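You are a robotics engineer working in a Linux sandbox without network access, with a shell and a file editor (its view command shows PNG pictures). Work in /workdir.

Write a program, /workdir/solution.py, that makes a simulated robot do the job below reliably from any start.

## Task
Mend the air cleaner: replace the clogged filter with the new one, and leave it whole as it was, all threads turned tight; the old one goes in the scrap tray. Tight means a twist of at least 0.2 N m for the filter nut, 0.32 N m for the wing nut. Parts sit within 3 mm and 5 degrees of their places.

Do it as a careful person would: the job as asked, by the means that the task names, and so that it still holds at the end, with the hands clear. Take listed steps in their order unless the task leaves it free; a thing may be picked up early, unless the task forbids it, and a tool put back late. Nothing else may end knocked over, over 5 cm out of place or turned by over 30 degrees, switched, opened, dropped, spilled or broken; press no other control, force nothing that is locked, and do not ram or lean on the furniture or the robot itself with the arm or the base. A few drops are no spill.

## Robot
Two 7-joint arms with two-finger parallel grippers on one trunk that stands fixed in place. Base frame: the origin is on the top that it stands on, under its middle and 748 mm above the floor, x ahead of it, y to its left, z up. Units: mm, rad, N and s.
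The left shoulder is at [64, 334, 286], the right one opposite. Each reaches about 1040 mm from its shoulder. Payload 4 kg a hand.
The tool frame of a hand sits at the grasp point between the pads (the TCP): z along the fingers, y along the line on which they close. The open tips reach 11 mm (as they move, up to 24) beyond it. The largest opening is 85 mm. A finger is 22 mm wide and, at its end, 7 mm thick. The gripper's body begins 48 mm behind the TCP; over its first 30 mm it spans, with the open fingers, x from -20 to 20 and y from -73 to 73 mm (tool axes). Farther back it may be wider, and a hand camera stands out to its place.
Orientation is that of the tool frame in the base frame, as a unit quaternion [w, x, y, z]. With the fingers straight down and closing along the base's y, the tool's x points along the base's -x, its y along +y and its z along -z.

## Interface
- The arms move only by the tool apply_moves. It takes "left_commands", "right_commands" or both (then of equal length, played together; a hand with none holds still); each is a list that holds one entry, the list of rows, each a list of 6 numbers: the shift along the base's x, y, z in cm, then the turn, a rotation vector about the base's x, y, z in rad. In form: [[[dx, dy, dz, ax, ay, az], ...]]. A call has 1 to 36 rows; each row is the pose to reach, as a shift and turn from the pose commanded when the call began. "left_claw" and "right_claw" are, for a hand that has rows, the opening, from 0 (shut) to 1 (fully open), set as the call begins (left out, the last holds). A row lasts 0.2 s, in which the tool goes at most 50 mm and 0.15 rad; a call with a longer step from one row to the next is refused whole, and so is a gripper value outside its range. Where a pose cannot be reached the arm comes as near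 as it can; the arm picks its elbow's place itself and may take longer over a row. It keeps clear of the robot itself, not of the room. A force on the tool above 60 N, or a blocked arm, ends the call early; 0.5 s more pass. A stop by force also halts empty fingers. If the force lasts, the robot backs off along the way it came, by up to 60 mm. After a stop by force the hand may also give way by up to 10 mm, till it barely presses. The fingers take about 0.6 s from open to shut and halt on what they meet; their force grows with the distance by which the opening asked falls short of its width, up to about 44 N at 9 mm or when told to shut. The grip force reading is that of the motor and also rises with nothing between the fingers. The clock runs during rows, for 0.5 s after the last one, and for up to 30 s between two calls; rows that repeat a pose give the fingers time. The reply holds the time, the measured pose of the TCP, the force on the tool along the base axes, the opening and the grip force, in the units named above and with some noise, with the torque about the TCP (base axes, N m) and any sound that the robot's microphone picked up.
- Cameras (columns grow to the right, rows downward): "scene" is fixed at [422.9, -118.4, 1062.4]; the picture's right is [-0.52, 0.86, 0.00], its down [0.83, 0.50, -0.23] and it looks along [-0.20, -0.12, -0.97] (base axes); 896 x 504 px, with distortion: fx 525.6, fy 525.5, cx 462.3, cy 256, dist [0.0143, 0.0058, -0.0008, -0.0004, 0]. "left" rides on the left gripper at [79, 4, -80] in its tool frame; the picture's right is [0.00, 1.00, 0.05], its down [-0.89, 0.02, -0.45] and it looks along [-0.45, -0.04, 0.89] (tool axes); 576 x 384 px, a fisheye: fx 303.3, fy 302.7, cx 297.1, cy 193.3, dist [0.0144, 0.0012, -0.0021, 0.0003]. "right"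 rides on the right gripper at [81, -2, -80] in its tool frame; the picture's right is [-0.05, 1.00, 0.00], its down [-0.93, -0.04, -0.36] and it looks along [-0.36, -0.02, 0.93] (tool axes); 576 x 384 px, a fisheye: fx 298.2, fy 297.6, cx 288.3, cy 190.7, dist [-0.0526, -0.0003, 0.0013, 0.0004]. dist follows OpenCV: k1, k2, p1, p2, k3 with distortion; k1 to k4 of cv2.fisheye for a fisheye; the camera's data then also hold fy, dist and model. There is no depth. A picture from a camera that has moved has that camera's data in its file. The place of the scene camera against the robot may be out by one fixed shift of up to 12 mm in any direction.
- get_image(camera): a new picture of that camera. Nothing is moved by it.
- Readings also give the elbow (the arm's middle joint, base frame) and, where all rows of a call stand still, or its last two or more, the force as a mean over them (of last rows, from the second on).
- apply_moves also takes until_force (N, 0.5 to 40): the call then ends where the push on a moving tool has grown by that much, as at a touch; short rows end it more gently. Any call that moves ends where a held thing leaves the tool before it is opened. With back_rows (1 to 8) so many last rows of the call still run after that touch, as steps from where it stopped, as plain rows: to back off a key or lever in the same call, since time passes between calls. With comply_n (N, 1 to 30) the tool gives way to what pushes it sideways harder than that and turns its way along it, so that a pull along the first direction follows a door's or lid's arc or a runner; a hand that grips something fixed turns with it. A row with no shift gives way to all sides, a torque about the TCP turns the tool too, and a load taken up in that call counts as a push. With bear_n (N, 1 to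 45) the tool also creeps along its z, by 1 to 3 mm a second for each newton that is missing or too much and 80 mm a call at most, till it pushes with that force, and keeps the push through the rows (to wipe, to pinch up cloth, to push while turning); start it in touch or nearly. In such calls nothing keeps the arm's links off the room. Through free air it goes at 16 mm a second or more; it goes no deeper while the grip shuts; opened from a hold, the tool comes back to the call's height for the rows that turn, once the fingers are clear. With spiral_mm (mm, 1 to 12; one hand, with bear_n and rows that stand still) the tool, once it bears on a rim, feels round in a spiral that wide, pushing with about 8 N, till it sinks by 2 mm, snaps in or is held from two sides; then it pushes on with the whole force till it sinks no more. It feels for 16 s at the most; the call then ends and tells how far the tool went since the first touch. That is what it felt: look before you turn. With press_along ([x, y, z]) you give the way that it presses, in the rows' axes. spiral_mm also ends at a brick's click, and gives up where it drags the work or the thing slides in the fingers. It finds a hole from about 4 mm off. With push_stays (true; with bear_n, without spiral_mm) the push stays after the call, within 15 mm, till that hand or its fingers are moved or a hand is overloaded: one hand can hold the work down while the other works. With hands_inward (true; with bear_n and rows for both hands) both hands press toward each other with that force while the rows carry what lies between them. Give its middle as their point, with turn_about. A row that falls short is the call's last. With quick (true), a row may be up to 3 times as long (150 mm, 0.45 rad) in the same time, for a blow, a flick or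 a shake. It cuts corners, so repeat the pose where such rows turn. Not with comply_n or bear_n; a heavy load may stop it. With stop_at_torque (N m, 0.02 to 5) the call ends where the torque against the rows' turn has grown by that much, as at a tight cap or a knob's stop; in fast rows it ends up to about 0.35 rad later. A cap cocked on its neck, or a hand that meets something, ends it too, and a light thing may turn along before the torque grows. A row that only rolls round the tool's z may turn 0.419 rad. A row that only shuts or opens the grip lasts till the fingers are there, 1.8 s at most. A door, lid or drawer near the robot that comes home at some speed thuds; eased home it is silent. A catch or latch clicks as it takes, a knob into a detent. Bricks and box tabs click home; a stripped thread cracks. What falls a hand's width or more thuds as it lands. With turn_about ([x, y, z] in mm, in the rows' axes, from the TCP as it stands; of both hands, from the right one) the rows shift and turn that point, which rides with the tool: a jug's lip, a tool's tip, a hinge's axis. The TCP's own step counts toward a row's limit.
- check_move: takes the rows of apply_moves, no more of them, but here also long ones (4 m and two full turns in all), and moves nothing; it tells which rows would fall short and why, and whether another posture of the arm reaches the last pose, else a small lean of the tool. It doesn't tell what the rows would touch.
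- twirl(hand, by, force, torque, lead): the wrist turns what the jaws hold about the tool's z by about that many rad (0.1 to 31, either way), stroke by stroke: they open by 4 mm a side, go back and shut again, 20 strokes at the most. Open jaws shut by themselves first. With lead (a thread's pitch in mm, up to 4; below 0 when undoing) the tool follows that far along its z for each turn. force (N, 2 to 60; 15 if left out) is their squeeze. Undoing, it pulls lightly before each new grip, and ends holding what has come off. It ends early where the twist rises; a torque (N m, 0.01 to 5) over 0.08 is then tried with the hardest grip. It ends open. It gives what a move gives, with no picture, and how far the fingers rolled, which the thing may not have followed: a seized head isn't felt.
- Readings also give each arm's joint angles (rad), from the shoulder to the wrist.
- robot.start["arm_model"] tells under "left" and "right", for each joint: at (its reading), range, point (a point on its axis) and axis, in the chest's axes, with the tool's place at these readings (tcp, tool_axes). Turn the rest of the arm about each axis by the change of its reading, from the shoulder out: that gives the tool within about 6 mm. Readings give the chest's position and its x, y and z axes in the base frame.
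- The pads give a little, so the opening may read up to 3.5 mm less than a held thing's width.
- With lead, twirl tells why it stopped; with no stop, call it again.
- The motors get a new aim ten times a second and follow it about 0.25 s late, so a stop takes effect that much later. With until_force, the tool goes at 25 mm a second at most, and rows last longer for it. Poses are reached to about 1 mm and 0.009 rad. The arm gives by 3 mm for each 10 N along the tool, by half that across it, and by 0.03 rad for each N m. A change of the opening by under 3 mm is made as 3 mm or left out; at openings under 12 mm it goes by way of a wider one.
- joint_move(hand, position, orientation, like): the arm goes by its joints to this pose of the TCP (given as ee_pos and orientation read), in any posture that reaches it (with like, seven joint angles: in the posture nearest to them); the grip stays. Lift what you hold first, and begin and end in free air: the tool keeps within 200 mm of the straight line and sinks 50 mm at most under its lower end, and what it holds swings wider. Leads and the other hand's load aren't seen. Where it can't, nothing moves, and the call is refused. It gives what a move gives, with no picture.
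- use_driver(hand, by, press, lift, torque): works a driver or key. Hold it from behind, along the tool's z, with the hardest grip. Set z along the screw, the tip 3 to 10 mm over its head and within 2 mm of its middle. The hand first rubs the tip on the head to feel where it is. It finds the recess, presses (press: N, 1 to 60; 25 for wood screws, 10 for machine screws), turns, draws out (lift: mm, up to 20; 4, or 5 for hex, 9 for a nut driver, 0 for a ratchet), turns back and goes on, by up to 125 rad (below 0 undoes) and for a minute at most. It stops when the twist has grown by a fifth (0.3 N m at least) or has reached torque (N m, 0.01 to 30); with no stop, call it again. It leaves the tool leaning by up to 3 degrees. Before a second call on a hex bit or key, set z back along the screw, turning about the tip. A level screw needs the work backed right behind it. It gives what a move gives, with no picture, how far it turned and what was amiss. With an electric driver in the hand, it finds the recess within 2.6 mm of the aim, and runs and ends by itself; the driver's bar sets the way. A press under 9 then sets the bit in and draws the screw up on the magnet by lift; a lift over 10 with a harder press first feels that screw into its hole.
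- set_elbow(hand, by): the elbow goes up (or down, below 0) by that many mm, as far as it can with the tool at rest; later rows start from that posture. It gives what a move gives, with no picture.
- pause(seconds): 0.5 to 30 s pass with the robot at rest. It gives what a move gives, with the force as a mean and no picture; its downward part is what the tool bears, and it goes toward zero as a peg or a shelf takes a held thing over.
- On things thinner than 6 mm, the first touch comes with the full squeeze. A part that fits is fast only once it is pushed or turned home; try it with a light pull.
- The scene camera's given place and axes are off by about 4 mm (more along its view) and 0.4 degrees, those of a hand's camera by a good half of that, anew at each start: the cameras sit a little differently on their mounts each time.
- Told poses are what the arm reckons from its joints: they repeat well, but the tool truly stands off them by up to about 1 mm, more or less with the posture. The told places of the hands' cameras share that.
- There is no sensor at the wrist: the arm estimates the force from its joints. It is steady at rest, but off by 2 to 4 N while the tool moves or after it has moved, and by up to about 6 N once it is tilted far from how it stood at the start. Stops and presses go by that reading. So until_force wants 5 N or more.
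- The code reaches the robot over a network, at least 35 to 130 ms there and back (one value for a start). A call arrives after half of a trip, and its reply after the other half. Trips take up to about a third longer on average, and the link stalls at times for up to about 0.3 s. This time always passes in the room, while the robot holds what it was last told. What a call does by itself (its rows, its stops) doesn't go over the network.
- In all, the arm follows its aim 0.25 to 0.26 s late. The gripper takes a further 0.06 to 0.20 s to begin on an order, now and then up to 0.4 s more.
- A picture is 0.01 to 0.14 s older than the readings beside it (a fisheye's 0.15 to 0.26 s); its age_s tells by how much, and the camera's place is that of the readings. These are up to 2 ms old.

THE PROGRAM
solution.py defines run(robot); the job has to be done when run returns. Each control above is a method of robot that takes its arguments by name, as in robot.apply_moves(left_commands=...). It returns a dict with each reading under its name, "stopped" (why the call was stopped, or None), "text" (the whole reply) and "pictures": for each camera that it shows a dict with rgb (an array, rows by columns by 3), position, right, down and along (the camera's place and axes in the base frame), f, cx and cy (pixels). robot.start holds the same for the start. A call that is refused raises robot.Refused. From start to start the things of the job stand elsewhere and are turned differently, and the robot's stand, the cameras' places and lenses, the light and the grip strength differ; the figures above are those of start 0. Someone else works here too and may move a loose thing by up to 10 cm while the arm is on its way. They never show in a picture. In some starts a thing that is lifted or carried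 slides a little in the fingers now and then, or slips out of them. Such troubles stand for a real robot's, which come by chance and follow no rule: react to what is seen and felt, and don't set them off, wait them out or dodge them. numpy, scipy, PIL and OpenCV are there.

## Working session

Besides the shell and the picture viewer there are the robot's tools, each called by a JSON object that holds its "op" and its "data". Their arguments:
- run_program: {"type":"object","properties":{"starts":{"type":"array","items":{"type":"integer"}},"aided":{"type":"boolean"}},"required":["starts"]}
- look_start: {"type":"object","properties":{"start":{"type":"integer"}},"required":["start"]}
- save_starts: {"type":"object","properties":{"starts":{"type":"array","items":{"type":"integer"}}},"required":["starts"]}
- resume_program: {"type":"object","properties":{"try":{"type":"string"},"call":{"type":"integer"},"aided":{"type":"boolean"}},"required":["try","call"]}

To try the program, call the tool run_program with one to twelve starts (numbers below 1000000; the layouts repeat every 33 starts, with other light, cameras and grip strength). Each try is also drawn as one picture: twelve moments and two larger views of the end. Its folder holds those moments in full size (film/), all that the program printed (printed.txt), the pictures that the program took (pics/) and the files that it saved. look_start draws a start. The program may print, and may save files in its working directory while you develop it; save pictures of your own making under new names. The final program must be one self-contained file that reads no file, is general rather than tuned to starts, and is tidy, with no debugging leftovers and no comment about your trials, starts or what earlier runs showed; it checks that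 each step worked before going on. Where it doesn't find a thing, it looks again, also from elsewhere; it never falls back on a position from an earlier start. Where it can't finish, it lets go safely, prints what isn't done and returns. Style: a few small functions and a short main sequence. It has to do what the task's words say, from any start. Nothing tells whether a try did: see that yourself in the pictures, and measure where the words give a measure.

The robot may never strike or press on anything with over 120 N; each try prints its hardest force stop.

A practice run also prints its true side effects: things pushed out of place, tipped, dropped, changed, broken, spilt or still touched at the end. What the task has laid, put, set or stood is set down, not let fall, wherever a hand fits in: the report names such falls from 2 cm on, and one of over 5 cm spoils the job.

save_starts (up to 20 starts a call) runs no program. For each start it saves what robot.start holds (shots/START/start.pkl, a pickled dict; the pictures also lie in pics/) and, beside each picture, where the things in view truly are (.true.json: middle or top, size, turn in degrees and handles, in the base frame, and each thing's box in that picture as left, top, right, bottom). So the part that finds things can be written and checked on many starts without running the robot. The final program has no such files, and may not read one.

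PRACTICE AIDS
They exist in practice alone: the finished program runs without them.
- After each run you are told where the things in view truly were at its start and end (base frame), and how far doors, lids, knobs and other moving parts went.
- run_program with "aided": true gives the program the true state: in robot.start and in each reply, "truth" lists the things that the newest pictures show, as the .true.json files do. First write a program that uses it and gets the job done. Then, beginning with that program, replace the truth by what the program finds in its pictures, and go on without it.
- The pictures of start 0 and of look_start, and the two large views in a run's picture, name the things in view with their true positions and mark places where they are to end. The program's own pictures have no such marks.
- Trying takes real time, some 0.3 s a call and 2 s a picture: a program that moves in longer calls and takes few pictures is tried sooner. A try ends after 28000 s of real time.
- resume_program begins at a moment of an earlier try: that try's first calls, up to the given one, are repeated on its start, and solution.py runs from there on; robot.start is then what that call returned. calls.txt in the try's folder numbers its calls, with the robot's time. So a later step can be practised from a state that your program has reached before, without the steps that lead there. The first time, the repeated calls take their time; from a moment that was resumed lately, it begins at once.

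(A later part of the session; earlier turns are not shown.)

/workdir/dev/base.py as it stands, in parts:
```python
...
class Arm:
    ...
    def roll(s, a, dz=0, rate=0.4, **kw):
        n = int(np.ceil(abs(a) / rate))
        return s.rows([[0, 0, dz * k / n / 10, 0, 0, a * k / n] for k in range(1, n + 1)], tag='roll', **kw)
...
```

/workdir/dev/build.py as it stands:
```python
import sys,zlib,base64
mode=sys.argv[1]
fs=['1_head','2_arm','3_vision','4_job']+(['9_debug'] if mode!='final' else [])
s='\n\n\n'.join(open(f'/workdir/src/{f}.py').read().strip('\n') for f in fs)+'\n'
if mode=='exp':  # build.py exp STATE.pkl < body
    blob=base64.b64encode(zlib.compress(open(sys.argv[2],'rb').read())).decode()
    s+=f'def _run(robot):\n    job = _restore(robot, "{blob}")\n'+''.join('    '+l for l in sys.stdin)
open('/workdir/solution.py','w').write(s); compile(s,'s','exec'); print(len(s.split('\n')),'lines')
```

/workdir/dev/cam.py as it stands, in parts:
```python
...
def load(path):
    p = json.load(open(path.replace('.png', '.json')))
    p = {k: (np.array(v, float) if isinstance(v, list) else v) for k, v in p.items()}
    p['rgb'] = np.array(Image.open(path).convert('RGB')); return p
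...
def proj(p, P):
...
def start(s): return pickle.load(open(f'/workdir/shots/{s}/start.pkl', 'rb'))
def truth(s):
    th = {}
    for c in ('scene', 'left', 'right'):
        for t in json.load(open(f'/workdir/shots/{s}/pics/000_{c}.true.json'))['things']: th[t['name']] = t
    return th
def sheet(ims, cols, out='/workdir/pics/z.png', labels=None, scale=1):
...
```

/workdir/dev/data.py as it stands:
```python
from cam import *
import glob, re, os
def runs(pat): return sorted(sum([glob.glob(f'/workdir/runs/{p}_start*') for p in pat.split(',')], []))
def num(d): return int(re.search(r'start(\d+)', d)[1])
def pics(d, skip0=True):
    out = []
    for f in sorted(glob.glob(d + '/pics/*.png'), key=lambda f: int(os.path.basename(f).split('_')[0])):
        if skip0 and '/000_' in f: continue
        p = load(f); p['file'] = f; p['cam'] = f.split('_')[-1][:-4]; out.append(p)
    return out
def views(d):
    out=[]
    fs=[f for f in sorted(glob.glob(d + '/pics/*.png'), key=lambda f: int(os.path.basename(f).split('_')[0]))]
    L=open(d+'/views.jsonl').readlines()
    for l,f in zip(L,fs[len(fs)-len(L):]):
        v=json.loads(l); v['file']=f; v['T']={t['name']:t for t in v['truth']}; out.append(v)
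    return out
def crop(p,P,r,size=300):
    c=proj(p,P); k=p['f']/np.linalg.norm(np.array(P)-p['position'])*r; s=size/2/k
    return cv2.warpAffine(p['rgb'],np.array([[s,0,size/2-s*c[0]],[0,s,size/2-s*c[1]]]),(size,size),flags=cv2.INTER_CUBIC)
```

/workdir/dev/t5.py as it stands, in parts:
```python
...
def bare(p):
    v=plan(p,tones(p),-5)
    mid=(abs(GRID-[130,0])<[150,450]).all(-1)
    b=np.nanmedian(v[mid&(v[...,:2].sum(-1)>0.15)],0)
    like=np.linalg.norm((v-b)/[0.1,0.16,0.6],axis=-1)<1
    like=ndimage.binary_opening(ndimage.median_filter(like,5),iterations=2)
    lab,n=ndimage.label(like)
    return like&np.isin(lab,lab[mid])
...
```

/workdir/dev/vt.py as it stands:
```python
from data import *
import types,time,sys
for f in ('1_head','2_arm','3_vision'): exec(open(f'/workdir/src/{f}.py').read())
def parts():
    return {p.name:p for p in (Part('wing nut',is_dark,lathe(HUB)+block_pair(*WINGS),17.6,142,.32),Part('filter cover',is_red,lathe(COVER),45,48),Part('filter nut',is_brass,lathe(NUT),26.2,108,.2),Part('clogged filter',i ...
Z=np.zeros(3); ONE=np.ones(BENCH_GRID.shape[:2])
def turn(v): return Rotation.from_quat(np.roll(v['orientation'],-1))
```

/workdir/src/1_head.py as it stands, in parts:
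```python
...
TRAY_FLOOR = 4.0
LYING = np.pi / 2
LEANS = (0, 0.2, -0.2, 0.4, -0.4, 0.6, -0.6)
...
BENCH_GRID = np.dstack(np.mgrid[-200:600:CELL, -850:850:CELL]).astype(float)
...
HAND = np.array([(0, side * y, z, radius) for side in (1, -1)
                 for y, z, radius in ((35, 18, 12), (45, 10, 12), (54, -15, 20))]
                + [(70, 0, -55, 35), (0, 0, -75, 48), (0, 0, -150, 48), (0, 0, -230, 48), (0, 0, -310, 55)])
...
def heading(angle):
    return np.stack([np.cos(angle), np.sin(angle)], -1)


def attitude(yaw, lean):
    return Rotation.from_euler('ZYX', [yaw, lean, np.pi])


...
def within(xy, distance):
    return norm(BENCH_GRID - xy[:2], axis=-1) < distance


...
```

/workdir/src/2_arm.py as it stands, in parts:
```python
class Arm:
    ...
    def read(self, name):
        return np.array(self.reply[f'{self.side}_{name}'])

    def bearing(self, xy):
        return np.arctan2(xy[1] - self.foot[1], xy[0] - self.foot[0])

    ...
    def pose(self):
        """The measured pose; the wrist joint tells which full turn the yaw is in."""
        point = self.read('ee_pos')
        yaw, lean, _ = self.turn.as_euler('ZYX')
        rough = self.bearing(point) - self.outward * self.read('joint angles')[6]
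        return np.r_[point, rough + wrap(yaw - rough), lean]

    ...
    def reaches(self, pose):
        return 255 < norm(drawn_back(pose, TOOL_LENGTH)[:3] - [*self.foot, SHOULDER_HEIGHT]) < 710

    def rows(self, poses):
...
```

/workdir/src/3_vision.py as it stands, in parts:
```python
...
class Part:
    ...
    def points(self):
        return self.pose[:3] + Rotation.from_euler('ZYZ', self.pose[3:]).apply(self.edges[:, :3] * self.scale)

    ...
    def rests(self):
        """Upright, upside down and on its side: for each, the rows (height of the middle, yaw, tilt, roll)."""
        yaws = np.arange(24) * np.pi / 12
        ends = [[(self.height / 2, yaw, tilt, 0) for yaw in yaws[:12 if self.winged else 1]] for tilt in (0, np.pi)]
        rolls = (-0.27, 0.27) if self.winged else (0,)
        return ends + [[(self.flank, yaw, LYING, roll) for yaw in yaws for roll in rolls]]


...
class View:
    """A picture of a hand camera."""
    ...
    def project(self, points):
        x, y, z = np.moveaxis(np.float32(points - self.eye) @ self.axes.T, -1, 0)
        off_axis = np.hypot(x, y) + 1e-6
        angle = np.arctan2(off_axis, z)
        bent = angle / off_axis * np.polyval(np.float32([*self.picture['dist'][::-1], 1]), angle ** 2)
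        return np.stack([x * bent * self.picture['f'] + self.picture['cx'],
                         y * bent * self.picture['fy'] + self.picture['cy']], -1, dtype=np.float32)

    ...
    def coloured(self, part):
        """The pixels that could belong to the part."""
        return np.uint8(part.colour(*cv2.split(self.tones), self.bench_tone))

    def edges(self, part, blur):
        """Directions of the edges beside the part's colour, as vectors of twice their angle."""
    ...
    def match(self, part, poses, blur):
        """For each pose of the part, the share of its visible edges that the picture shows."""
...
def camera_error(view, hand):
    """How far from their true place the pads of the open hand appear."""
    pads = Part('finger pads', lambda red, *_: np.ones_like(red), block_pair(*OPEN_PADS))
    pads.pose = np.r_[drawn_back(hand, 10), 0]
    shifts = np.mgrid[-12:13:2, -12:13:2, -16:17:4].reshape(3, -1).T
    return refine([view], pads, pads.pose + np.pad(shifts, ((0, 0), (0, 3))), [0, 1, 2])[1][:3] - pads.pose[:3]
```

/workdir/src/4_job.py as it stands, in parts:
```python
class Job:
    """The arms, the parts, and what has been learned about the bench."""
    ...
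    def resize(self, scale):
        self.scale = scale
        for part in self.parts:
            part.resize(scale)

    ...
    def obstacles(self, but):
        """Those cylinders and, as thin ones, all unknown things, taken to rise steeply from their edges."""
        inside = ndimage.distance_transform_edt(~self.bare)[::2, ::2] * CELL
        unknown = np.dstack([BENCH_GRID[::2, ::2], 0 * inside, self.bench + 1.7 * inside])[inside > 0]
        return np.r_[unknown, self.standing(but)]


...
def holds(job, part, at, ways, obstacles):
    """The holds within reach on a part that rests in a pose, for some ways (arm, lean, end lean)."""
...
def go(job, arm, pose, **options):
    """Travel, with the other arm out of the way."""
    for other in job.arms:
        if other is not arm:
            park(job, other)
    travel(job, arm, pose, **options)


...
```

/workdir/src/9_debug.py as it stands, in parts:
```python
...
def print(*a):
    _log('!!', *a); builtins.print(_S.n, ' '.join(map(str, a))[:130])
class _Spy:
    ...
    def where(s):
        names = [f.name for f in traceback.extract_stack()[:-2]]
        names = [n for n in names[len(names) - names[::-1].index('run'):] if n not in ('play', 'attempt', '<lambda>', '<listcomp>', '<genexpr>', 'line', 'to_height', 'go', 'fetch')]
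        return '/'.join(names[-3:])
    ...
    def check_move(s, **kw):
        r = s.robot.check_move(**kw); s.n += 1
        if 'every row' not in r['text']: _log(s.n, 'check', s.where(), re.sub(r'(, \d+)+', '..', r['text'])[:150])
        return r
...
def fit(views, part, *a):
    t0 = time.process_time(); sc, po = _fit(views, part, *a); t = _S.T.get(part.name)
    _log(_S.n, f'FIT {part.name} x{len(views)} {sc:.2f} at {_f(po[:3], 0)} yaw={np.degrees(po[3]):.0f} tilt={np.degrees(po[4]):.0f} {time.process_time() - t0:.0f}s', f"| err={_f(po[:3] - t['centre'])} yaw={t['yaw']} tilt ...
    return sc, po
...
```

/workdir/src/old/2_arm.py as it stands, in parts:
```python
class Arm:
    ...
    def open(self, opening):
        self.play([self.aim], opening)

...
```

View /workdir/pics/z.png

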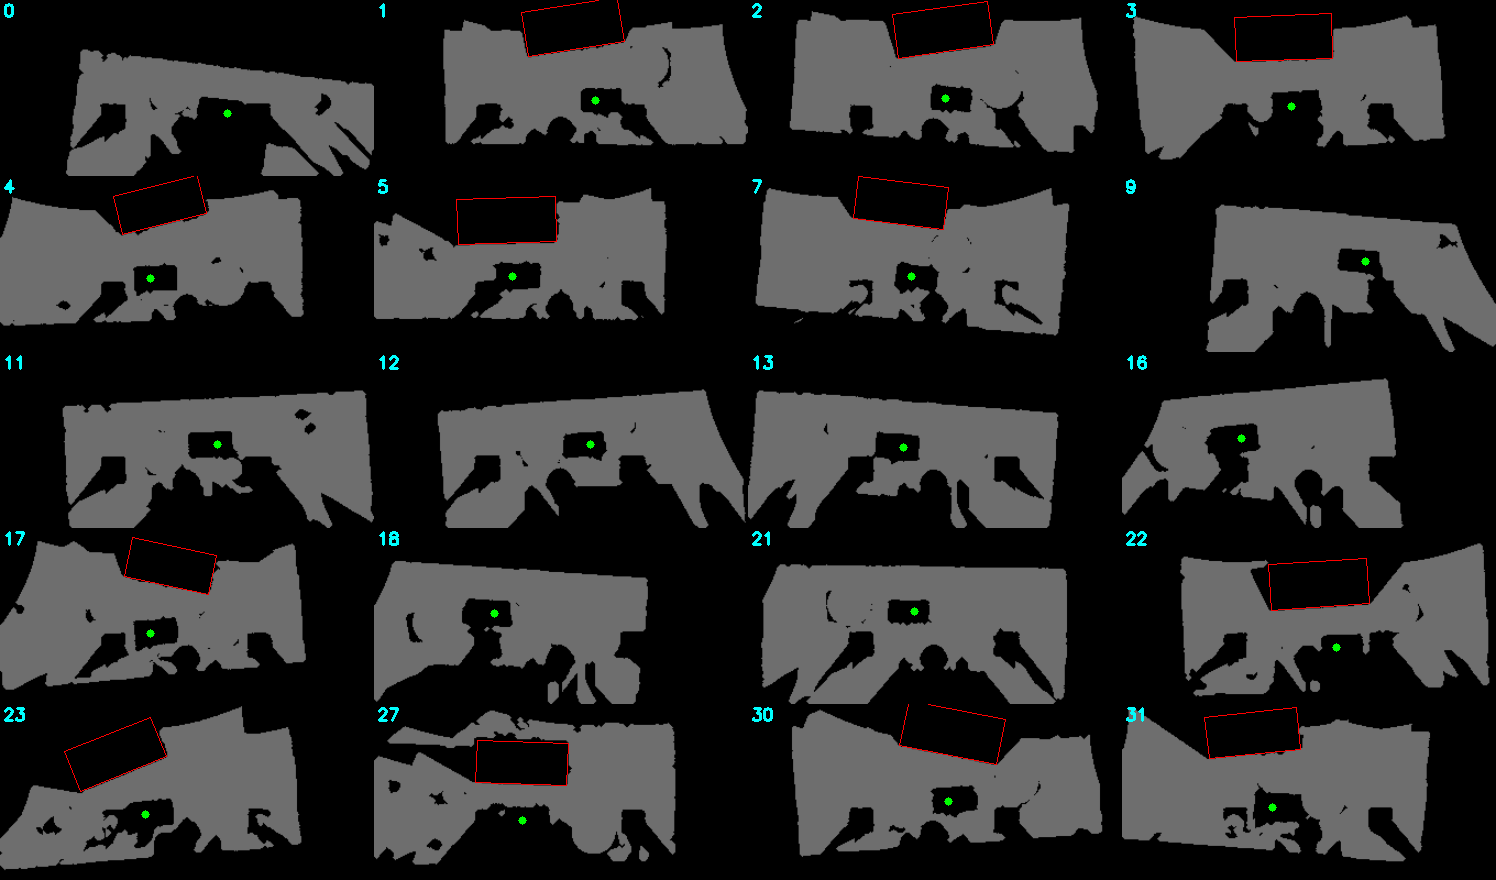

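```bash
cd /workdir/dev; python - <<'E'
import glob,re,collections,numpy as np
S=collections.defaultdict(list)
for f in glob.glob('/workdir/runs/0*/log.txt'):
    if f.split('/')[3][:3] not in('018','024'): continue
    for l in open(f):
        m=re.match(r'\d+ FIT (.*) x(\d+) ([\d.]+) .*tilt=(\d+) .*err=(\S+) (\S+) (\S+) yaw=\S+ tilt=(\S+)',l)
        if m:
            e=np.hypot(float(m[5]),float(m[6])); S[m[1],m[2],'true' if e<12 else 'false',m[4] if e<12 else ''].append(float(m[3]))
for k in sorted(S): print(k,len(S[k]),np.percentile(S[k],[0,10,50,100]).round(2))
E
cat > t1.py <<'E'
from plan import *
M=pickle.load(open('maps.pkl','rb'))
def mk(L):
    m=M[L]; job=Job(types.SimpleNamespace(start=start(L),Refused=KeyError)); T=truth(L); job.resize(T['filter cover']['size'][2]/94); job.bench=T['new filter']['foot_top_z'][0]
    job.bare,job.stud,job.new.pose,job.tray.pose=m['bare'].copy(),m['stud'],m['new'].copy(),m['tray'].copy(); job.new.pose[:3]=T['new filter']['centre']
    job.main=min(job.arms,key=lambda a:abs(norm(job.stud-a.foot)-470)); job.main.feel_top=lambda *a:job.bench
    return job
if __name__=='__main__':
  for L in (11,3,17):
    job=mk(L); p=job.new
    H=sorted(holds(job,p,p.pose,[(a,l,l) for a in job.arms for l in LEANS],job.obstacles(p)),key=lambda h:-h.merit)
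    print(L,job.main.side,len(H),[(h.arm.side[0],round(h.merit),round(h.pose[3],1).item(),h.pose[4].item()) for h in H[:22]])
E
python t1.py
```

```text
('clogged filter', '1', 'false', '') 1 [0.26 0.26 0.26 0.26]
('clogged filter', '1', 'true', '0') 53 [0.6  0.68 0.78 0.9 ]
('clogged filter', '2', 'true', '0') 3 [0.7  0.71 0.75 0.75]
('filter cover', '1', 'false', '') 1 [0.19 0.19 0.19 0.19]
('filter cover', '1', 'true', '0') 29 [0.51 0.55 0.59 0.66]
('filter cover', '2', 'true', '0') 2 [0.67 0.68 0.71 0.75]
('filter cover', '4', 'false', '') 2 [0.29 0.29 0.31 0.33]
('filter cover', '4', 'true', '0') 52 [0.24 0.31 0.5  0.64]
('filter nut', '1', 'false', '') 37 [0.   0.21 0.33 0.46]
('filter nut', '1', 'true', '0') 36 [0.68 0.74 0.82 0.86]
('filter nut', '2', 'false', '') 35 [0.58 0.61 0.62 0.66]
('filter nut', '2', 'true', '0') 4 [0.76 0.77 0.8  0.82]
('new filter', '1', 'false', '') 1 [0. 0. 0. 0.]
('new filter', '1', 'true', '0') 33 [0.7  0.75 0.8  0.9 ]
('new filter', '2', 'true', '0') 3 [0.44 0.52 0.86 0.87]
('new filter', '4', 'true', '0') 18 [0.71 0.74 0.78 0.85]
('wing nut', '1', 'true', '0') 89 [0.33 0.52 0.58 0.67]
('wing nut', '2', 'true', '0') 1 [0.6 0.6 0.6 0.6]
11 left 142 [('l', 29, -0.6, -0.4), ('l', 29, -1.8, -0.6), ('r', 29, 1.5, 0.6), ('l', 28, -2.6, 0.0), ('l', 27, -2.6, -0.2), ('l', 27, -0.8, -0.4), ('l', 27, -0.6, -0.6), ('l', 27, -0.6, -0.2), ('r', 26, 1.3, 0.6), ('l', 26, -2.6, -0.4), ('l', 25, -2.0, -0.6), ('l', 24, -2.4, -0.4), ('l', 24, -2.8, -0.4), ('l', 23, -0.8, -0.2), ('l', 22, -1.0, -0.4), ('l', 22, -2.8, -0.2), ('l', 21, -0.4, -0.6), ('r', -18, 1.3, 0.4), ('r', -19, 1.5, 0.4), ('r', -19, 1.7, 0.4), ('l', -76, -0.6, 0.0), ('l', -79, -0.8, 0.0)]
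3 right 137 [('r', 26, 2.7, -0.6), ('r', 24, -0.3, 0.6), ('r', 24, 0.9, -0.4), ('r', 24, 2.9, -0.6), ('r', 23, -0.3, 0.4), ('r', 21, 2.7, -0.4), ('r', 21, 2.9, -0.4), ('r', 21, 0.7, -0.4), ('r', 20, -0.3, 0.2), ('r', 20, 0.7, -0.6), ('r', 20, 2.3, -0.6), ('r', 19, 2.5, -0.6), ('l', -21, -0.5, 0.6), ('l', -24, -0.3, 0.6), ('l', -35, -0.1, 0.6), ('r', -78, 0.9, 0.0), ('r', -78, 0.9, -0.2), ('r', -81, 1.1, -0.4), ('r', -82, 2.9, -0.2), ('r', -82, 0.7, -0.2), ('r', -82, 2.7, -0.2), ('r', -83, 2.7, 0.0)]
17 right 59 [('r', 38, 1.4, -0.2), ('r', 37, 1.2, -0.2), ('r', 37, 1.6, -0.2), ('r', 37, 1.8, -0.2), ('l', 36, 0.3, 0.4), ('r', 36, 1.4, -0.4), ('r', 35, 1.6, -0.4), ('r', 35, 1.8, -0.4), ('r', 34, 2.0, -0.4), ('l', 34, 0.3, 0.6), ('r', 34, 1.4, -0.6), ('r', 34, 2.2, -0.4), ('l', 33, 0.1, 0.6), ('l', 33, 0.5, 0.6), ('r', 33, 1.2, -0.6), ('r', 33, 1.6, -0.6), ('r', 33, 2.4, -0.4), ('l', 33, -0.1, 0.6), ('l', 33, 0.7, 0.6), ('r', 33, 1.8, -0.6), ('l', 32, -0.3, 0.6), ('l', 32, 0.9, 0.6)]
```

```bash
cd /workdir; ls runs/024_start143/*.pkl; python dev/build.py exp runs/024_start143/state_238.pkl <<'E'
arm=job.arms[0]; rng=np.random.default_rng(1); R=robot.robot; out=[]
for k in range(700):
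    if k<500: xy=job.arms[1].foot+rng.uniform(95,200)*heading(rng.uniform(-0.3,2.0))
    else: xy=np.array([10,0])+rng.uniform(85,190)*heading(rng.uniform(-1.7,1.0))
    pose=np.r_[xy,rng.choice([25,65,110,160,210]),arm.bearing(xy)+rng.uniform(-1.8,1.8),rng.choice([0,0,0,.2,-.2,.4,-.4,.6,-.6])]
    if not arm.reaches(pose): continue
    mid=np.r_[300,np.clip(xy[1],-170,-60),230,pose[3:]]
    t=R.check_move(**arm.rows([np.array([380,330,350,0,0]),mid,pose]))['text']
    out.append((pose.tolist(),t))
json.dump(out,open('checks.json','w'))
E
```

```text
runs/024_start143/state_0.pkl
runs/024_start143/state_117.pkl
runs/024_start143/state_132.pkl
runs/024_start143/state_185.pkl
runs/024_start143/state_20.pkl
runs/024_start143/state_238.pkl
runs/024_start143/state_27.pkl
runs/024_start143/state_270.pkl
runs/024_start143/state_41.pkl
1093 lines
```

{"op": "resume_program", "data": {"try": "024_start143", "call": 240}}

```text
start 143: the program ran to its end; ended at 518 s after 607 calls; force stops 0; side effects: none; picture: runs/025_start143/film.png
truly, at the start (base frame, mm): new filter middle [65.0, -205.0, 28.0], turned -152.0 degrees; filter cover middle [179.0, -138.0, 93.0], turned 93.0 degrees; wing nut middle [179.0, -138.0, 151.0], turned 93.0 degrees; cleaner scrap top [134.0, 109.0, 2.0], turned 104.0 degrees
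truly, at the end (base frame, mm): new filter middle [65.0, -205.0, 28.0], turned -152.0 degrees; filter cover middle [315.0, -164.0, 45.0], turned 106.0 degrees; filter nut middle [301.0, 150.0, 6.0], turned -21.0 degrees; wing nut middle [224.0, -285.0, 8.0], turned 124.0 degrees; clogged filter middle [134.0, 110.0, 32.0], turned 141.0 degrees; cleaner scrap top [134.0, 109.0, 2.0], turned 104.0 degrees
END cpu 2
```

```bash
cd /workdir/dev; cat > t2.py <<'E'
from vt import *
import collections
from scipy.optimize import minimize
D=json.load(open('/workdir/runs/025_start143/checks.json'))
C=collections.Counter(re.sub(r'short by [^;)]*|-?\d+\.\d+','',t)[:200] for p,t in D)
for k,v in C.most_common(12): print(v,k)
P=np.array([p for p,t in D]); 
foot=np.array([60,-330.])
for name,key,ctr in (('column','other arm',foot),('trunk','body',np.array([0,0.]))):
    sel=[i for i,(p,t) in enumerate(D) if ('every row' in t or (key in t and 'row 3' in t and 'row 2' not in t))]
    bad=np.array(['every row' not in D[i][1] for i in sel]); Q=P[sel]
    Rm=np.array([attitude(*q[3:]).as_matrix() for q in Q])
    pts=Q[:,None,:3]+np.einsum('nij,kj->nki',Rm,HAND[:,:3])
    g=(norm(pts[...,:2]-ctr,axis=-1)-HAND[:,3]); g[pts[...,2]>400]=999
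    print(name,len(sel),bad.sum(),'bad dist',np.percentile(g.min(1)[bad],[50,90,95,99,100]),'ok dist',np.percentile(g.min(1)[~bad],[0,1,5,10]))
    for i in np.argsort(-g.min(1)*bad)[:12]: print(Q[i],g[i].min().round(),g[i].argmin(),pts[i,g[i].argmin()])
E
python t2.py
```

```text
426 every row is in reach
88 left hand would fall short: row 3 (row 3: the arm would meet the other arm; ; no clear posture reaches the last pose from here; it does with the tool turned by [, , ] rad about the base axes)
38 left hand would fall short: row 3 (row 3: the arm would meet the robot's body; ; no clear posture reaches the last pose from here; it does with the tool turned by [, , ] rad about the base axes)
23 left hand would fall short: row 3 (row 3: the arm would meet the other arm; ; no clear posture reaches the last pose from here)
9 left hand would fall short: row 3 (row 3: the arm would meet the other arm; ; another posture of the arm reaches the last pose)
8 left hand would fall short: row 3 (row 3: the arm would meet the robot's body; ; no clear posture reaches the last pose from here)
4 left hand would fall short: row 2, 3 (row 2: joint 6 at its end (1 is at the shoulder); ; no clear posture reaches the last pose from here; it does with the tool turned by [, , ] rad about the base ax
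4 left hand would fall short: row 2, 3 (row 2: joint 6 at its end (1 is at the shoulder); ; another posture of the arm reaches the last pose)
2 left hand would fall short: row 2, 3 (row 2: the arm would meet the other arm; ; no clear posture reaches the last pose from here; it does with the tool turned by [, , ] rad about the base axes)
2 left hand would fall short: row 3 (row 3: the arm would meet the robot's body; ; another posture of the arm reaches the last pose)
1 left hand would fall short: row 2, 3 (row 2: joint 6 at its end (1 is at the shoulder); ; no clear posture reaches the last pose from here)
1 left hand would fall short: row 2 (row 2: joint 6 at its end (1 is at the shoulder); ; another posture of the arm reaches the last pose)
column 546 120 bad dist [ 35.96  63.95  76.31  97.71 101.27] ok dist [35.14 44.41 56.71 61.29]
[ 251.74 -295.39  160.      0.24   -0.2 ] 101.0 9 [ 207.38 -306.34  385.42]
[ 208.4  -311.8   210.     -0.61    0.  ] 100.0 2 [ 177.46 -356.06  225.  ]
[  77.9  -159.78  160.     -2.57    0.4 ] 87.0 9 [   2.59 -208.26  371.84]
[  45.37 -168.32   65.     -2.46    0.4 ] 84.0 10 [ -48.67 -244.02  350.53]
[  32.61 -196.18  110.     -2.33    0.  ] 77.0 5 [  71.67 -233.47  125.  ]
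[ 201.62 -336.74  210.     -0.91   -0.2 ] 77.0 8 [ 183.4  -313.16  357.01]
[  96.96 -188.31  210.     -2.91    0.6 ] 76.0 5 [ 100.91 -242.83  222.38]
[  -3.68 -185.92   65.     -2.09    0.4 ] 75.0 10 [ -63.74 -290.63  350.53]
[ 175.79 -340.26  110.      0.15    0.  ] 68.0 7 [ 175.79 -340.26  185.  ]
[ 175.11 -337.01  160.     -0.8     0.  ] 67.0 7 [ 175.11 -337.01  235.  ]
[ -10.53 -175.7   110.     -1.34    0.  ] 67.0 6 [   5.71 -243.79  165.  ]
[   7.26 -205.38  210.     -2.39    0.2 ] 65.0 5 [  41.97 -246.85  224.7 ]
trunk 474 48 bad dist [173.95 300.69 317.3  319.75 320.03] ok dist [-28.76   0.71  30.26  46.92]
[ 156.48 -340.82   25.     -1.74    0.  ] 320.0 10 [ 156.48 -340.82  335.  ]
[ 161.79 -344.46   25.     -0.22    0.  ] 319.0 5 [ 173.5  -291.74   40.  ]
[ 156.39 -351.29   25.     -0.1     0.  ] 319.0 5 [ 161.98 -297.58   40.  ]
[ 191.29 -333.88   25.     -2.97    0.  ] 314.0 2 [ 181.91 -280.7    40.  ]
[ 180.74 -291.67   65.     -1.43    0.2 ] 308.0 2 [ 127.67 -302.07   79.7 ]
[ 159.26 -335.09   25.     -2.31   -0.2 ] 298.0 10 [ 200.92 -289.73  328.82]
[ 178.43 -321.21   25.     -2.89    0.2 ] 295.0 2 [ 162.25 -269.6    39.7 ]
[ 189.95 -304.66   65.     -2.91    0.  ] 288.0 2 [ 177.73 -252.06   80.  ]
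[ 178.28 -305.98   65.     -2.74    0.  ] 281.0 2 [ 156.95 -256.37   80.  ]
[ 148.   -275.6    65.     -1.38    0.2 ] 279.0 7 [ 150.83 -290.23  138.5 ]
[ 172.31 -282.36   25.     -1.51    0.  ] 276.0 10 [ 172.31 -282.36  335.  ]
[ 123.2  -253.68  110.     -1.08    0.4 ] 263.0 7 [ 136.97 -279.44  179.08]
```

```bash
cd /workdir/dev; cat > t3.py <<'E'
from t1 import *
def getviews(r,ns):
    V=views('/workdir/runs/'+r); out=[]
    for v in V:
        if v['n'] in ns:
            w=View(load(v['file'])); e=Rotation.from_quat(np.roll(v['orientation'],-1)).as_euler('ZYX')
            w.eye-=camera_error(w,np.r_[v['ee_pos'],e[0],e[1]]); w.T=v['T']; out.append(w)
    return out
def overlay(w,part,pose,r=45,size=380):
    p=dict(w.picture); p['position']=w.eye; im=crop(p,pose[:3],r,size).copy(); c=proj(p,pose[:3]); k=p['f']/norm(pose[:3]-p['position'])*r; s=size/2/k
    old=part.pose; part.pose=pose
    for q in (proj(p,part.points())-c)*s+size/2: cv2.circle(im,tuple(q.astype(int).tolist()),1,(0,0,255),-1)
    part.pose=old; return im
if __name__=='__main__':
    job=mk(30); job.resize(.979); job.bench=-8.5; W=getviews('024_start162',(184,188)); t=W[0].T['filter nut']; print(t)
    p=job.nut; fl=np.full(job.bare.shape,job.bench); ims=[]
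    for rest in p.rests():
        s,po=fit(W,p,within(np.array(t['centre']),20),fl,[rest]); print(s,po); ims+=[overlay(w,p,po) for w in W]
    ims+=[crop(w.picture,t['centre'],45,380) for w in W]+[cv2.resize(w.coloured(p)*255,(380,253)) for w in W]
    W=getviews('024_start149',(176,180)); ims+=[cv2.resize(w.coloured(p)*255,(380,253)) for w in W]; print(W[0].T['filter nut'])
    sheet(ims,4)
E
python t3.py
```

```text
{'name': 'filter nut', 'centre': [247.0, -136.0, 5.0], 'size': [26.0, 26.0, 16.0], 'yaw': 41.0, 'tilt': 90, 'foot_top_z': [-9.0, 18.0]}
0.31250793 [ 245.25 -131.4    -0.67    0.      0.      0.  ]
0.31452107 [ 244.25 -130.4    -0.67    0.      3.14    0.  ]
0.4303727 [ 248.15 -132.55    4.32    2.28    1.57    0.  ]
{'name': 'filter nut', 'centre': [121.0, 164.0, 120.0], 'size': [26.0, 26.0, 16.0], 'yaw': -2.0, 'tilt': 0, 'foot_top_z': [112.0, 128.0]}
```

View /workdir/pics/z.png

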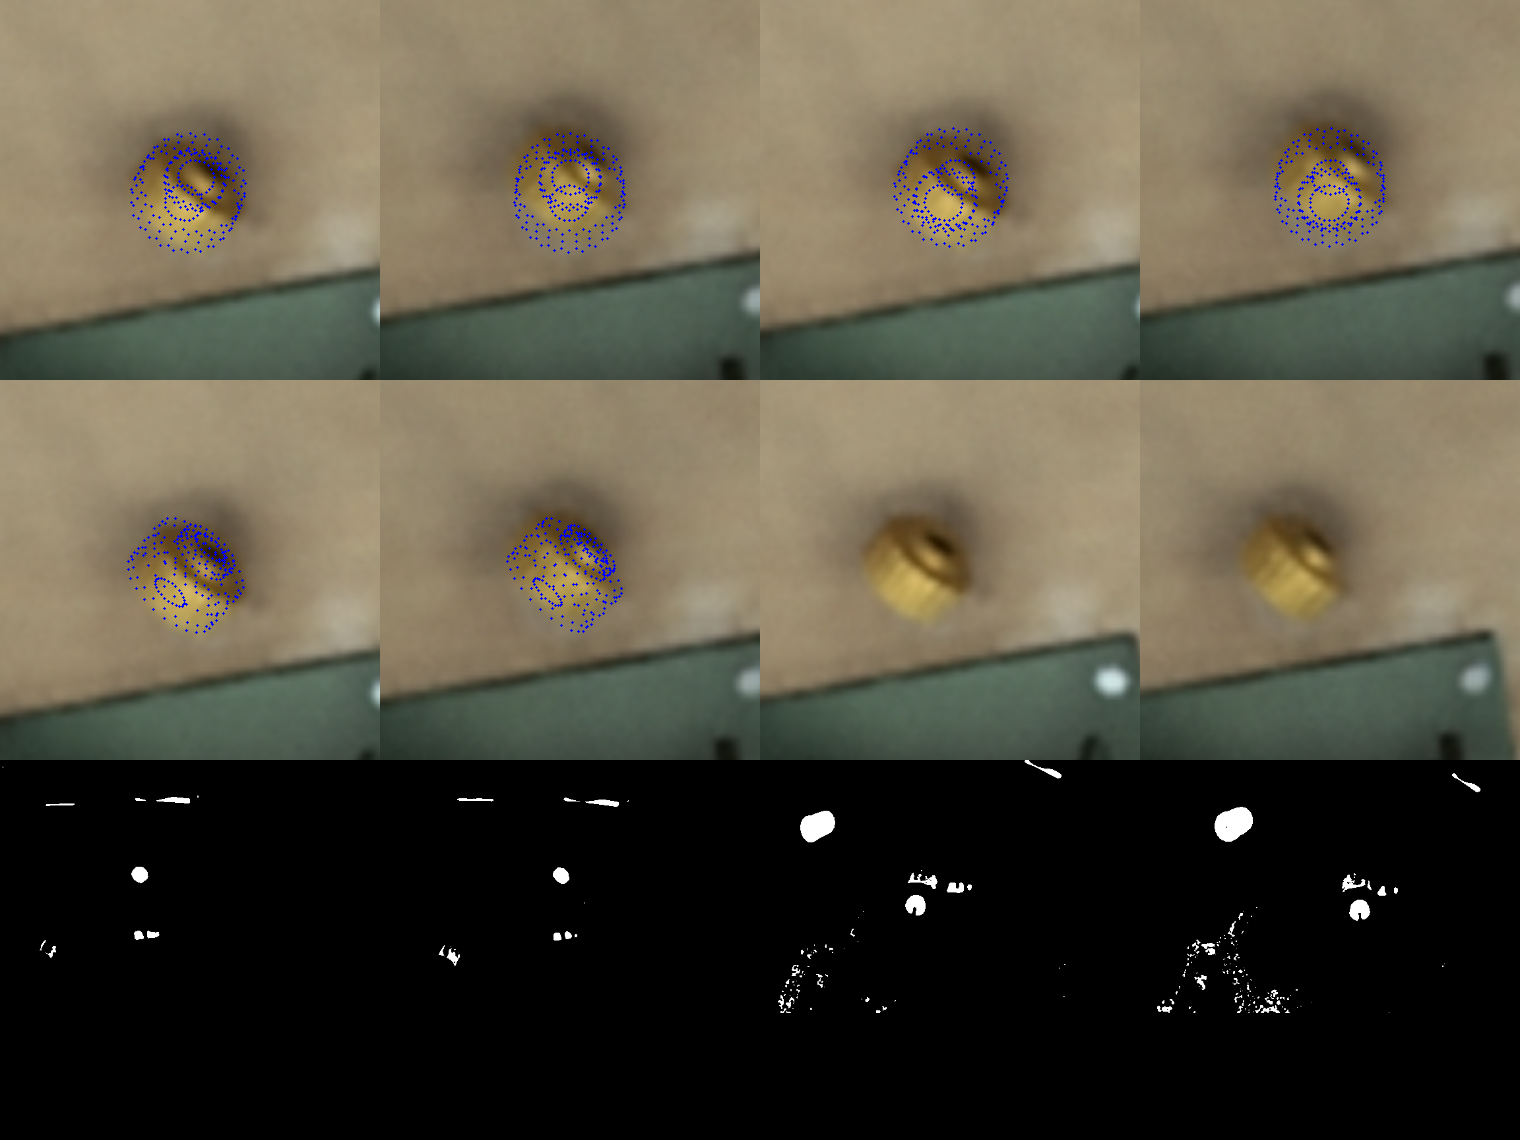

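```bash
cd /workdir/dev; cat > mkset.py <<'E'
from t3 import *
import collections
cases=[]
for d in runs('013,014,015,016,017,018,024'):
    if not os.path.exists(d+'/views.jsonl'): continue
    V=views(d); c=collections.Counter(v.get('where','?').split('/')[-2] if '/' in v.get('where','') else v.get('where') for v in V)
    print(os.path.basename(d),num(d)%33 in M,dict(c),{(t['name'][:8],t['tilt']) for v in V for t in v['truth'] if t.get('tilt',0)>20})
E
python mkset.py
```

```text
013_start106 True {'survey': 4, 'measure': 4, 'take_off': 12, 'set_down': 4, 'locate': 13, 'pick': 4, 'put_on': 11, 'screw_on': 1, 'tighten': 5} set()
013_start112 True {'survey': 4, 'measure': 4, 'take_off': 12, 'set_down': 6, 'locate': 19, 'pick': 5, 'put_on': 9, 'screw_on': 1, 'tighten': 2} set()
013_start116 True {'survey': 4, 'measure': 4, 'take_off': 9, 'set_down': 2, 'locate': 2} set()
013_start120 True {'survey': 4, 'measure': 4, 'take_off': 6, 'set_down': 1, 'locate': 1} set()
013_start129 True {'survey': 4, 'measure': 4, 'take_off': 9, 'set_down': 2, 'locate': 2} set()
013_start130 True {'survey': 4, 'measure': 4, 'take_off': 3} set()
016_start106 True {'move': 12} {('filter c', 90)}
017_start106 True {'move': 12} {('new filt', 90), ('wing nut', 90)}
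018_start106 True {'survey': 4, 'look_at_wings': 3, 'look_closely': 8, 'overlook': 4} set()
018_start112 True {'survey': 4, 'look_at_wings': 3, 'look_closely': 12, 'overlook': 4} set()
018_start116 True {'survey': 4, 'look_at_wings': 3, 'look_closely': 21, 'overlook': 6} set()
018_start120 True {'survey': 4, 'look_at_wings': 4, 'look_closely': 16, 'overlook': 8} set()
018_start129 True {'survey': 4, 'look_at_wings': 4, 'look_closely': 19, 'overlook': 12} set()
018_start130 True {'survey': 4, 'look_at_wings': 3, 'look_closely': 8, 'overlook': 4} set()
024_start132 True {'survey': 4, 'look_at_wings': 8} set()
024_start135 True {'survey': 4, 'look_at_wings': 3, 'look_closely': 9, 'overlook': 10} set()
024_start141 True {'survey': 4, 'look_at_wings': 3, 'look_closely': 12, 'overlook': 4} set()
024_start143 True {'survey': 4, 'look_at_wings': 3, 'look_closely': 6, 'overlook': 4} set()
024_start144 True {'survey': 4, 'look_at_wings': 3, 'look_closely': 10, 'overlook': 4} set()
024_start145 True {'survey': 4, 'look_at_wings': 3, 'look_closely': 16, 'overlook': 6} set()
024_start148 True {'survey': 4, 'look_at_wings': 3, 'look_closely': 11, 'overlook': 8} set()
024_start149 True {'survey': 4, 'look_at_wings': 3, 'look_closely': 6, 'overlook': 8} set()
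024_start150 True {'survey': 4, 'look_at_wings': 3, 'look_closely': 10, 'overlook': 4} set()
024_start153 True {'survey': 4, 'look_at_wings': 3, 'look_closely': 12, 'overlook': 4} set()
024_start154 True {'survey': 4} set()
024_start162 True {'survey': 4, 'look_at_wings': 3, 'look_closely': 46, 'overlook': 76} {('filter n', 90)}
```

```bash
cd /workdir/dev; cat > mkset.py <<'E'
from t3 import *
cases=[]
for d in runs('016,017,018,024'):
    V=views(d); r=os.path.basename(d)
    m=re.findall(r'bench=(\S+) scale=(\S+) stud=(\S+) (\S+)',open(d.replace('016_','018_').replace('017_','018_')+'/log.txt').read())[-1]; m=list(map(float,m))
    O=[v for v in V if 'overlook' in v['where']][:20]; groups=[O[i:i+2] for i in range(0,len(O)-1,2)]
    groups+=[[v] for v in V if 'look_closely' in v['where'] or 'move' in v['where']][:14]
    for g in groups:
        try: W=getviews(r,[v['n'] for v in g])
        except Exception as e: print(r,e); continue
        T={}
        for v in V:
            if v['n']<=g[-1]['n']: T.update(v['T'])
        cases.append(dict(r=r,n=g[-1]['n'],L=num(d)%33,m=m,T=T,now=set(g[-1]['T']),ee=g[-1]['ee_pos'],views=[(v['file'],w.eye) for v,w in zip(g,W)]))
pickle.dump(cases,open('cases.pkl','wb')); print(len(cases))
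E
time python mkset.py; cat > ev.py <<'E'
from t3 import *
import plan, collections
cases=pickle.load(open('cases.pkl','rb'))
def prep(c):
    job=mk(c['L']); job.bench=c['m'][0]; job.resize(c['m'][1]); job.stud=np.array(c['m'][2:]); W=[]
    for f,e in c['views']: w=View(load(f)); w.eye=e; W.append(w)
    for p in job.parts+[job.tray]:
        t=c['T'].get(p.name)
        if t: p.pose=np.r_[t['centre'],np.radians(t['yaw']),LYING*(t['tilt']>45),0]; p.on_stud=norm(p.pose[:2]-job.stud)<10
    return job,W
def contrast(w,part,pose,a=.75,b=1.3):
    old=part.pose; part.pose=pose; q=w.project(part.points()); part.pose=old
    turns=Rotation.from_euler('ZYZ',pose[3:]).as_matrix(); eye=(w.eye-pose[:3])@turns; pts=part.edges[:,:3]*part.scale
    one,other=(n@eye>(pts*n).sum(1) for n in (part.edges[:,6:9],part.edges[:,9:12])); q=q[one!=other]; c=w.project(pose[:3]); m=np.float32(w.coloured(part))
    return [cv2.remap(m,np.float32(c+(q-c)*k)[None],None,cv2.INTER_LINEAR).mean() for k in (a,b)]
if __name__=='__main__':
  res=[]
  for c in cases:
    job,W=prep(c)
    for p in job.parts:
        if p.name not in c['now'] or (p.on_stud and not (p is job.nut and c['r'].endswith('149') and c['n']==180)) or p.pose[2]>125: continue
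        true=p.pose.copy()
        if norm(true[:2]-c['ee'][:2])>(260 if len(W)==2 else 40): continue
        floor=job.bench+np.where(within(job.stud,25),p.seat+8*(p.tight>0),TRAY_FLOOR*within(job.tray.pose,55))
        s,po=fit(W,p,within(true,25),floor,p.rests()); row=[c['r'],c['n'],p.name,len(W),true[4],s,norm(po[:2]-true[:2]),po[4],np.mean([contrast(w,p,po) for w in W],0)]
        if len(W)==2:
            reg=within(np.array(c['ee']),320)&~within(true,p.radius*2+10)&(job.bare|(BENCH_GRID[...,0]<job.stud[0]+90))
            for o in job.parts:
                if o is not p and not o.on_stud: reg&=~within(o.pose,o.radius)
            s2,po2=fit(W,p,reg,floor,p.rests()); row+=[s2,po2,np.mean([contrast(w,p,po2) for w in W],0)]
        res.append(row)
  pickle.dump(res,open('res.pkl','wb'))
E
time python ev.py
```

```text
253
real	0m23.561s
user	0m23.144s
sys	0m0.408s

real	6m17.734s
user	6m17.466s
sys	0m0.336s
```

```bash
cd /workdir/dev; cat > t4.py <<'E'
import pickle,numpy as np,cv2
from cam import sheet
R=pickle.load(open('res.pkl','rb')); ims=[];lab=[]
for name in ('wing nut','filter cover','filter nut','clogged filter','new filter'):
    im=np.full((440,440,3),255,np.uint8)
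    for k in range(11): im[20+40*k]=220; im[:,20+40*k]=220
    for r in R:
        if r[2]!=name: continue
        pt=lambda s,c:(int(20+400*s),int(420-400*(c[0]-c[1])))
        ok=r[6]<8 and abs(r[4]-r[7])<.1
        cv2.circle(im,pt(r[5],r[8]),5 if r[4] else 3,((0,160,0) if r[3]==2 else (0,0,255)) if ok else (255,0,255),-1 if not r[4] else 1)
        if not ok: print('wrong',r[:4],np.round(r[4:8],2))
        if r[3]==2:
            cv2.circle(im,pt(r[9],r[11]),3,(255,0,0),-1)
            if r[9]>.45: print('FP',r[:3],round(r[9],2),r[10].round(),r[11])
    ims.append(im); lab.append(name)
sheet(ims,3,labels=lab)
E
python t4.py | cut -c1-140 | awk 'NR<=45'
```

```text
wrong ['017_start106', 27, 'wing nut', 1] [ 0.    0.46 14.21  0.  ]
FP ['018_start120', 448, 'wing nut'] 0.46 [307. 340.   4.   3.   2.   0.] [1.   0.78]
FP ['024_start162', 188, 'wing nut'] 0.52 [ 141. -155.    0.    2.    2.    0.] [0.68 0.71]
wrong ['016_start106', 4, 'filter cover', 1] [ 0.    0.49 17.18  0.  ]
FP ['018_start116', 527, 'filter nut'] 0.58 [356. 449.  11.   3.   2.   0.] [0.11 0.33]
FP ['018_start130', 190, 'filter nut'] 0.56 [295. 198.   7.   0.   2.   0.] [0.01 0.23]
FP ['018_start130', 217, 'filter nut'] 0.61 [295. 195.   7.   0.   2.   0.] [0.04 0.28]
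FP ['024_start135', 191, 'filter nut'] 0.46 [119. 221.   6.   4.   2.   0.] [0.38 0.07]
FP ['024_start143', 195, 'filter nut'] 0.56 [ 229. -145.   11.    3.    2.    0.] [0.87 0.42]
FP ['024_start143', 238, 'filter nut'] 0.59 [226. -83.  11.   3.   2.   0.] [0.92 0.5 ]
FP ['024_start144', 175, 'filter nut'] 0.58 [213. -80.   3.   3.   2.   0.] [1.   0.61]
FP ['024_start144', 218, 'filter nut'] 0.6 [213. -80.   3.   3.   2.   0.] [1.   0.58]
FP ['024_start149', 180, 'filter nut'] 0.58 [192. 370.  11.   3.   2.   0.] [0.11 0.44]
wrong ['024_start149', 233, 'filter nut', 2] [ 0.    0.33 36.26  3.14]
wrong ['024_start149', 207, 'filter nut', 1] [ 0.    0.43 18.35  1.57]
wrong ['024_start149', 214, 'filter nut', 1] [ 0.    0.29 17.63  1.57]
wrong ['024_start149', 225, 'filter nut', 1] [ 0.    0.33 38.36  1.57]
FP ['018_start106', 214, 'clogged filter'] 0.53 [338.  31.  22.   3.   2.   0.] [1.   0.52]
FP ['018_start116', 233, 'clogged filter'] 0.48 [-2. 31. 26.  1.  2.  0.] [1. 1.]
FP ['018_start129', 232, 'clogged filter'] 0.46 [103. 314.  19.   2.   2.   0.] [1.   0.94]
FP ['018_start130', 217, 'clogged filter'] 0.48 [322. 184.  23.   0.   2.   0.] [0.82 0.59]
FP ['024_start135', 260, 'clogged filter'] 0.48 [308. 161.  22.   3.   2.   0.] [0.6  0.59]
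FP ['024_start135', 268, 'clogged filter'] 0.5 [308. 149.  22.   3.   2.   0.] [0.63 0.78]
FP ['024_start135', 291, 'clogged filter'] 0.48 [308. 161.  22.   3.   2.   0.] [0.63 0.5 ]
FP ['024_start141', 246, 'clogged filter'] 0.56 [ 213. -206.   20.    3.    2.    0.] [0.9 0.5]
FP ['024_start143', 238, 'clogged filter'] 0.46 [-15. 344.  26.   4.   2.   0.] [1. 1.]
FP ['024_start144', 218, 'clogged filter'] 0.47 [-27. 307.  17.   1.   2.   0.] [1. 1.]
FP ['024_start145', 286, 'clogged filter'] 0.48 [125. 637.  23.   1.   2.   0.] [0.99 0.98]
FP ['024_start149', 233, 'clogged filter'] 0.5 [-31.  81.  26.   4.   2.   0.] [0.91 0.84]
FP ['024_start150', 229, 'clogged filter'] 0.57 [-93. 552.  20.   5.   2.   0.] [0.49 0.11]
wrong ['017_start106', 4, 'new filter', 1] [ 0.    0.39 13.78  3.14]
wrong ['017_start106', 7, 'new filter', 1] [1.57 0.56 8.94 1.57]
```

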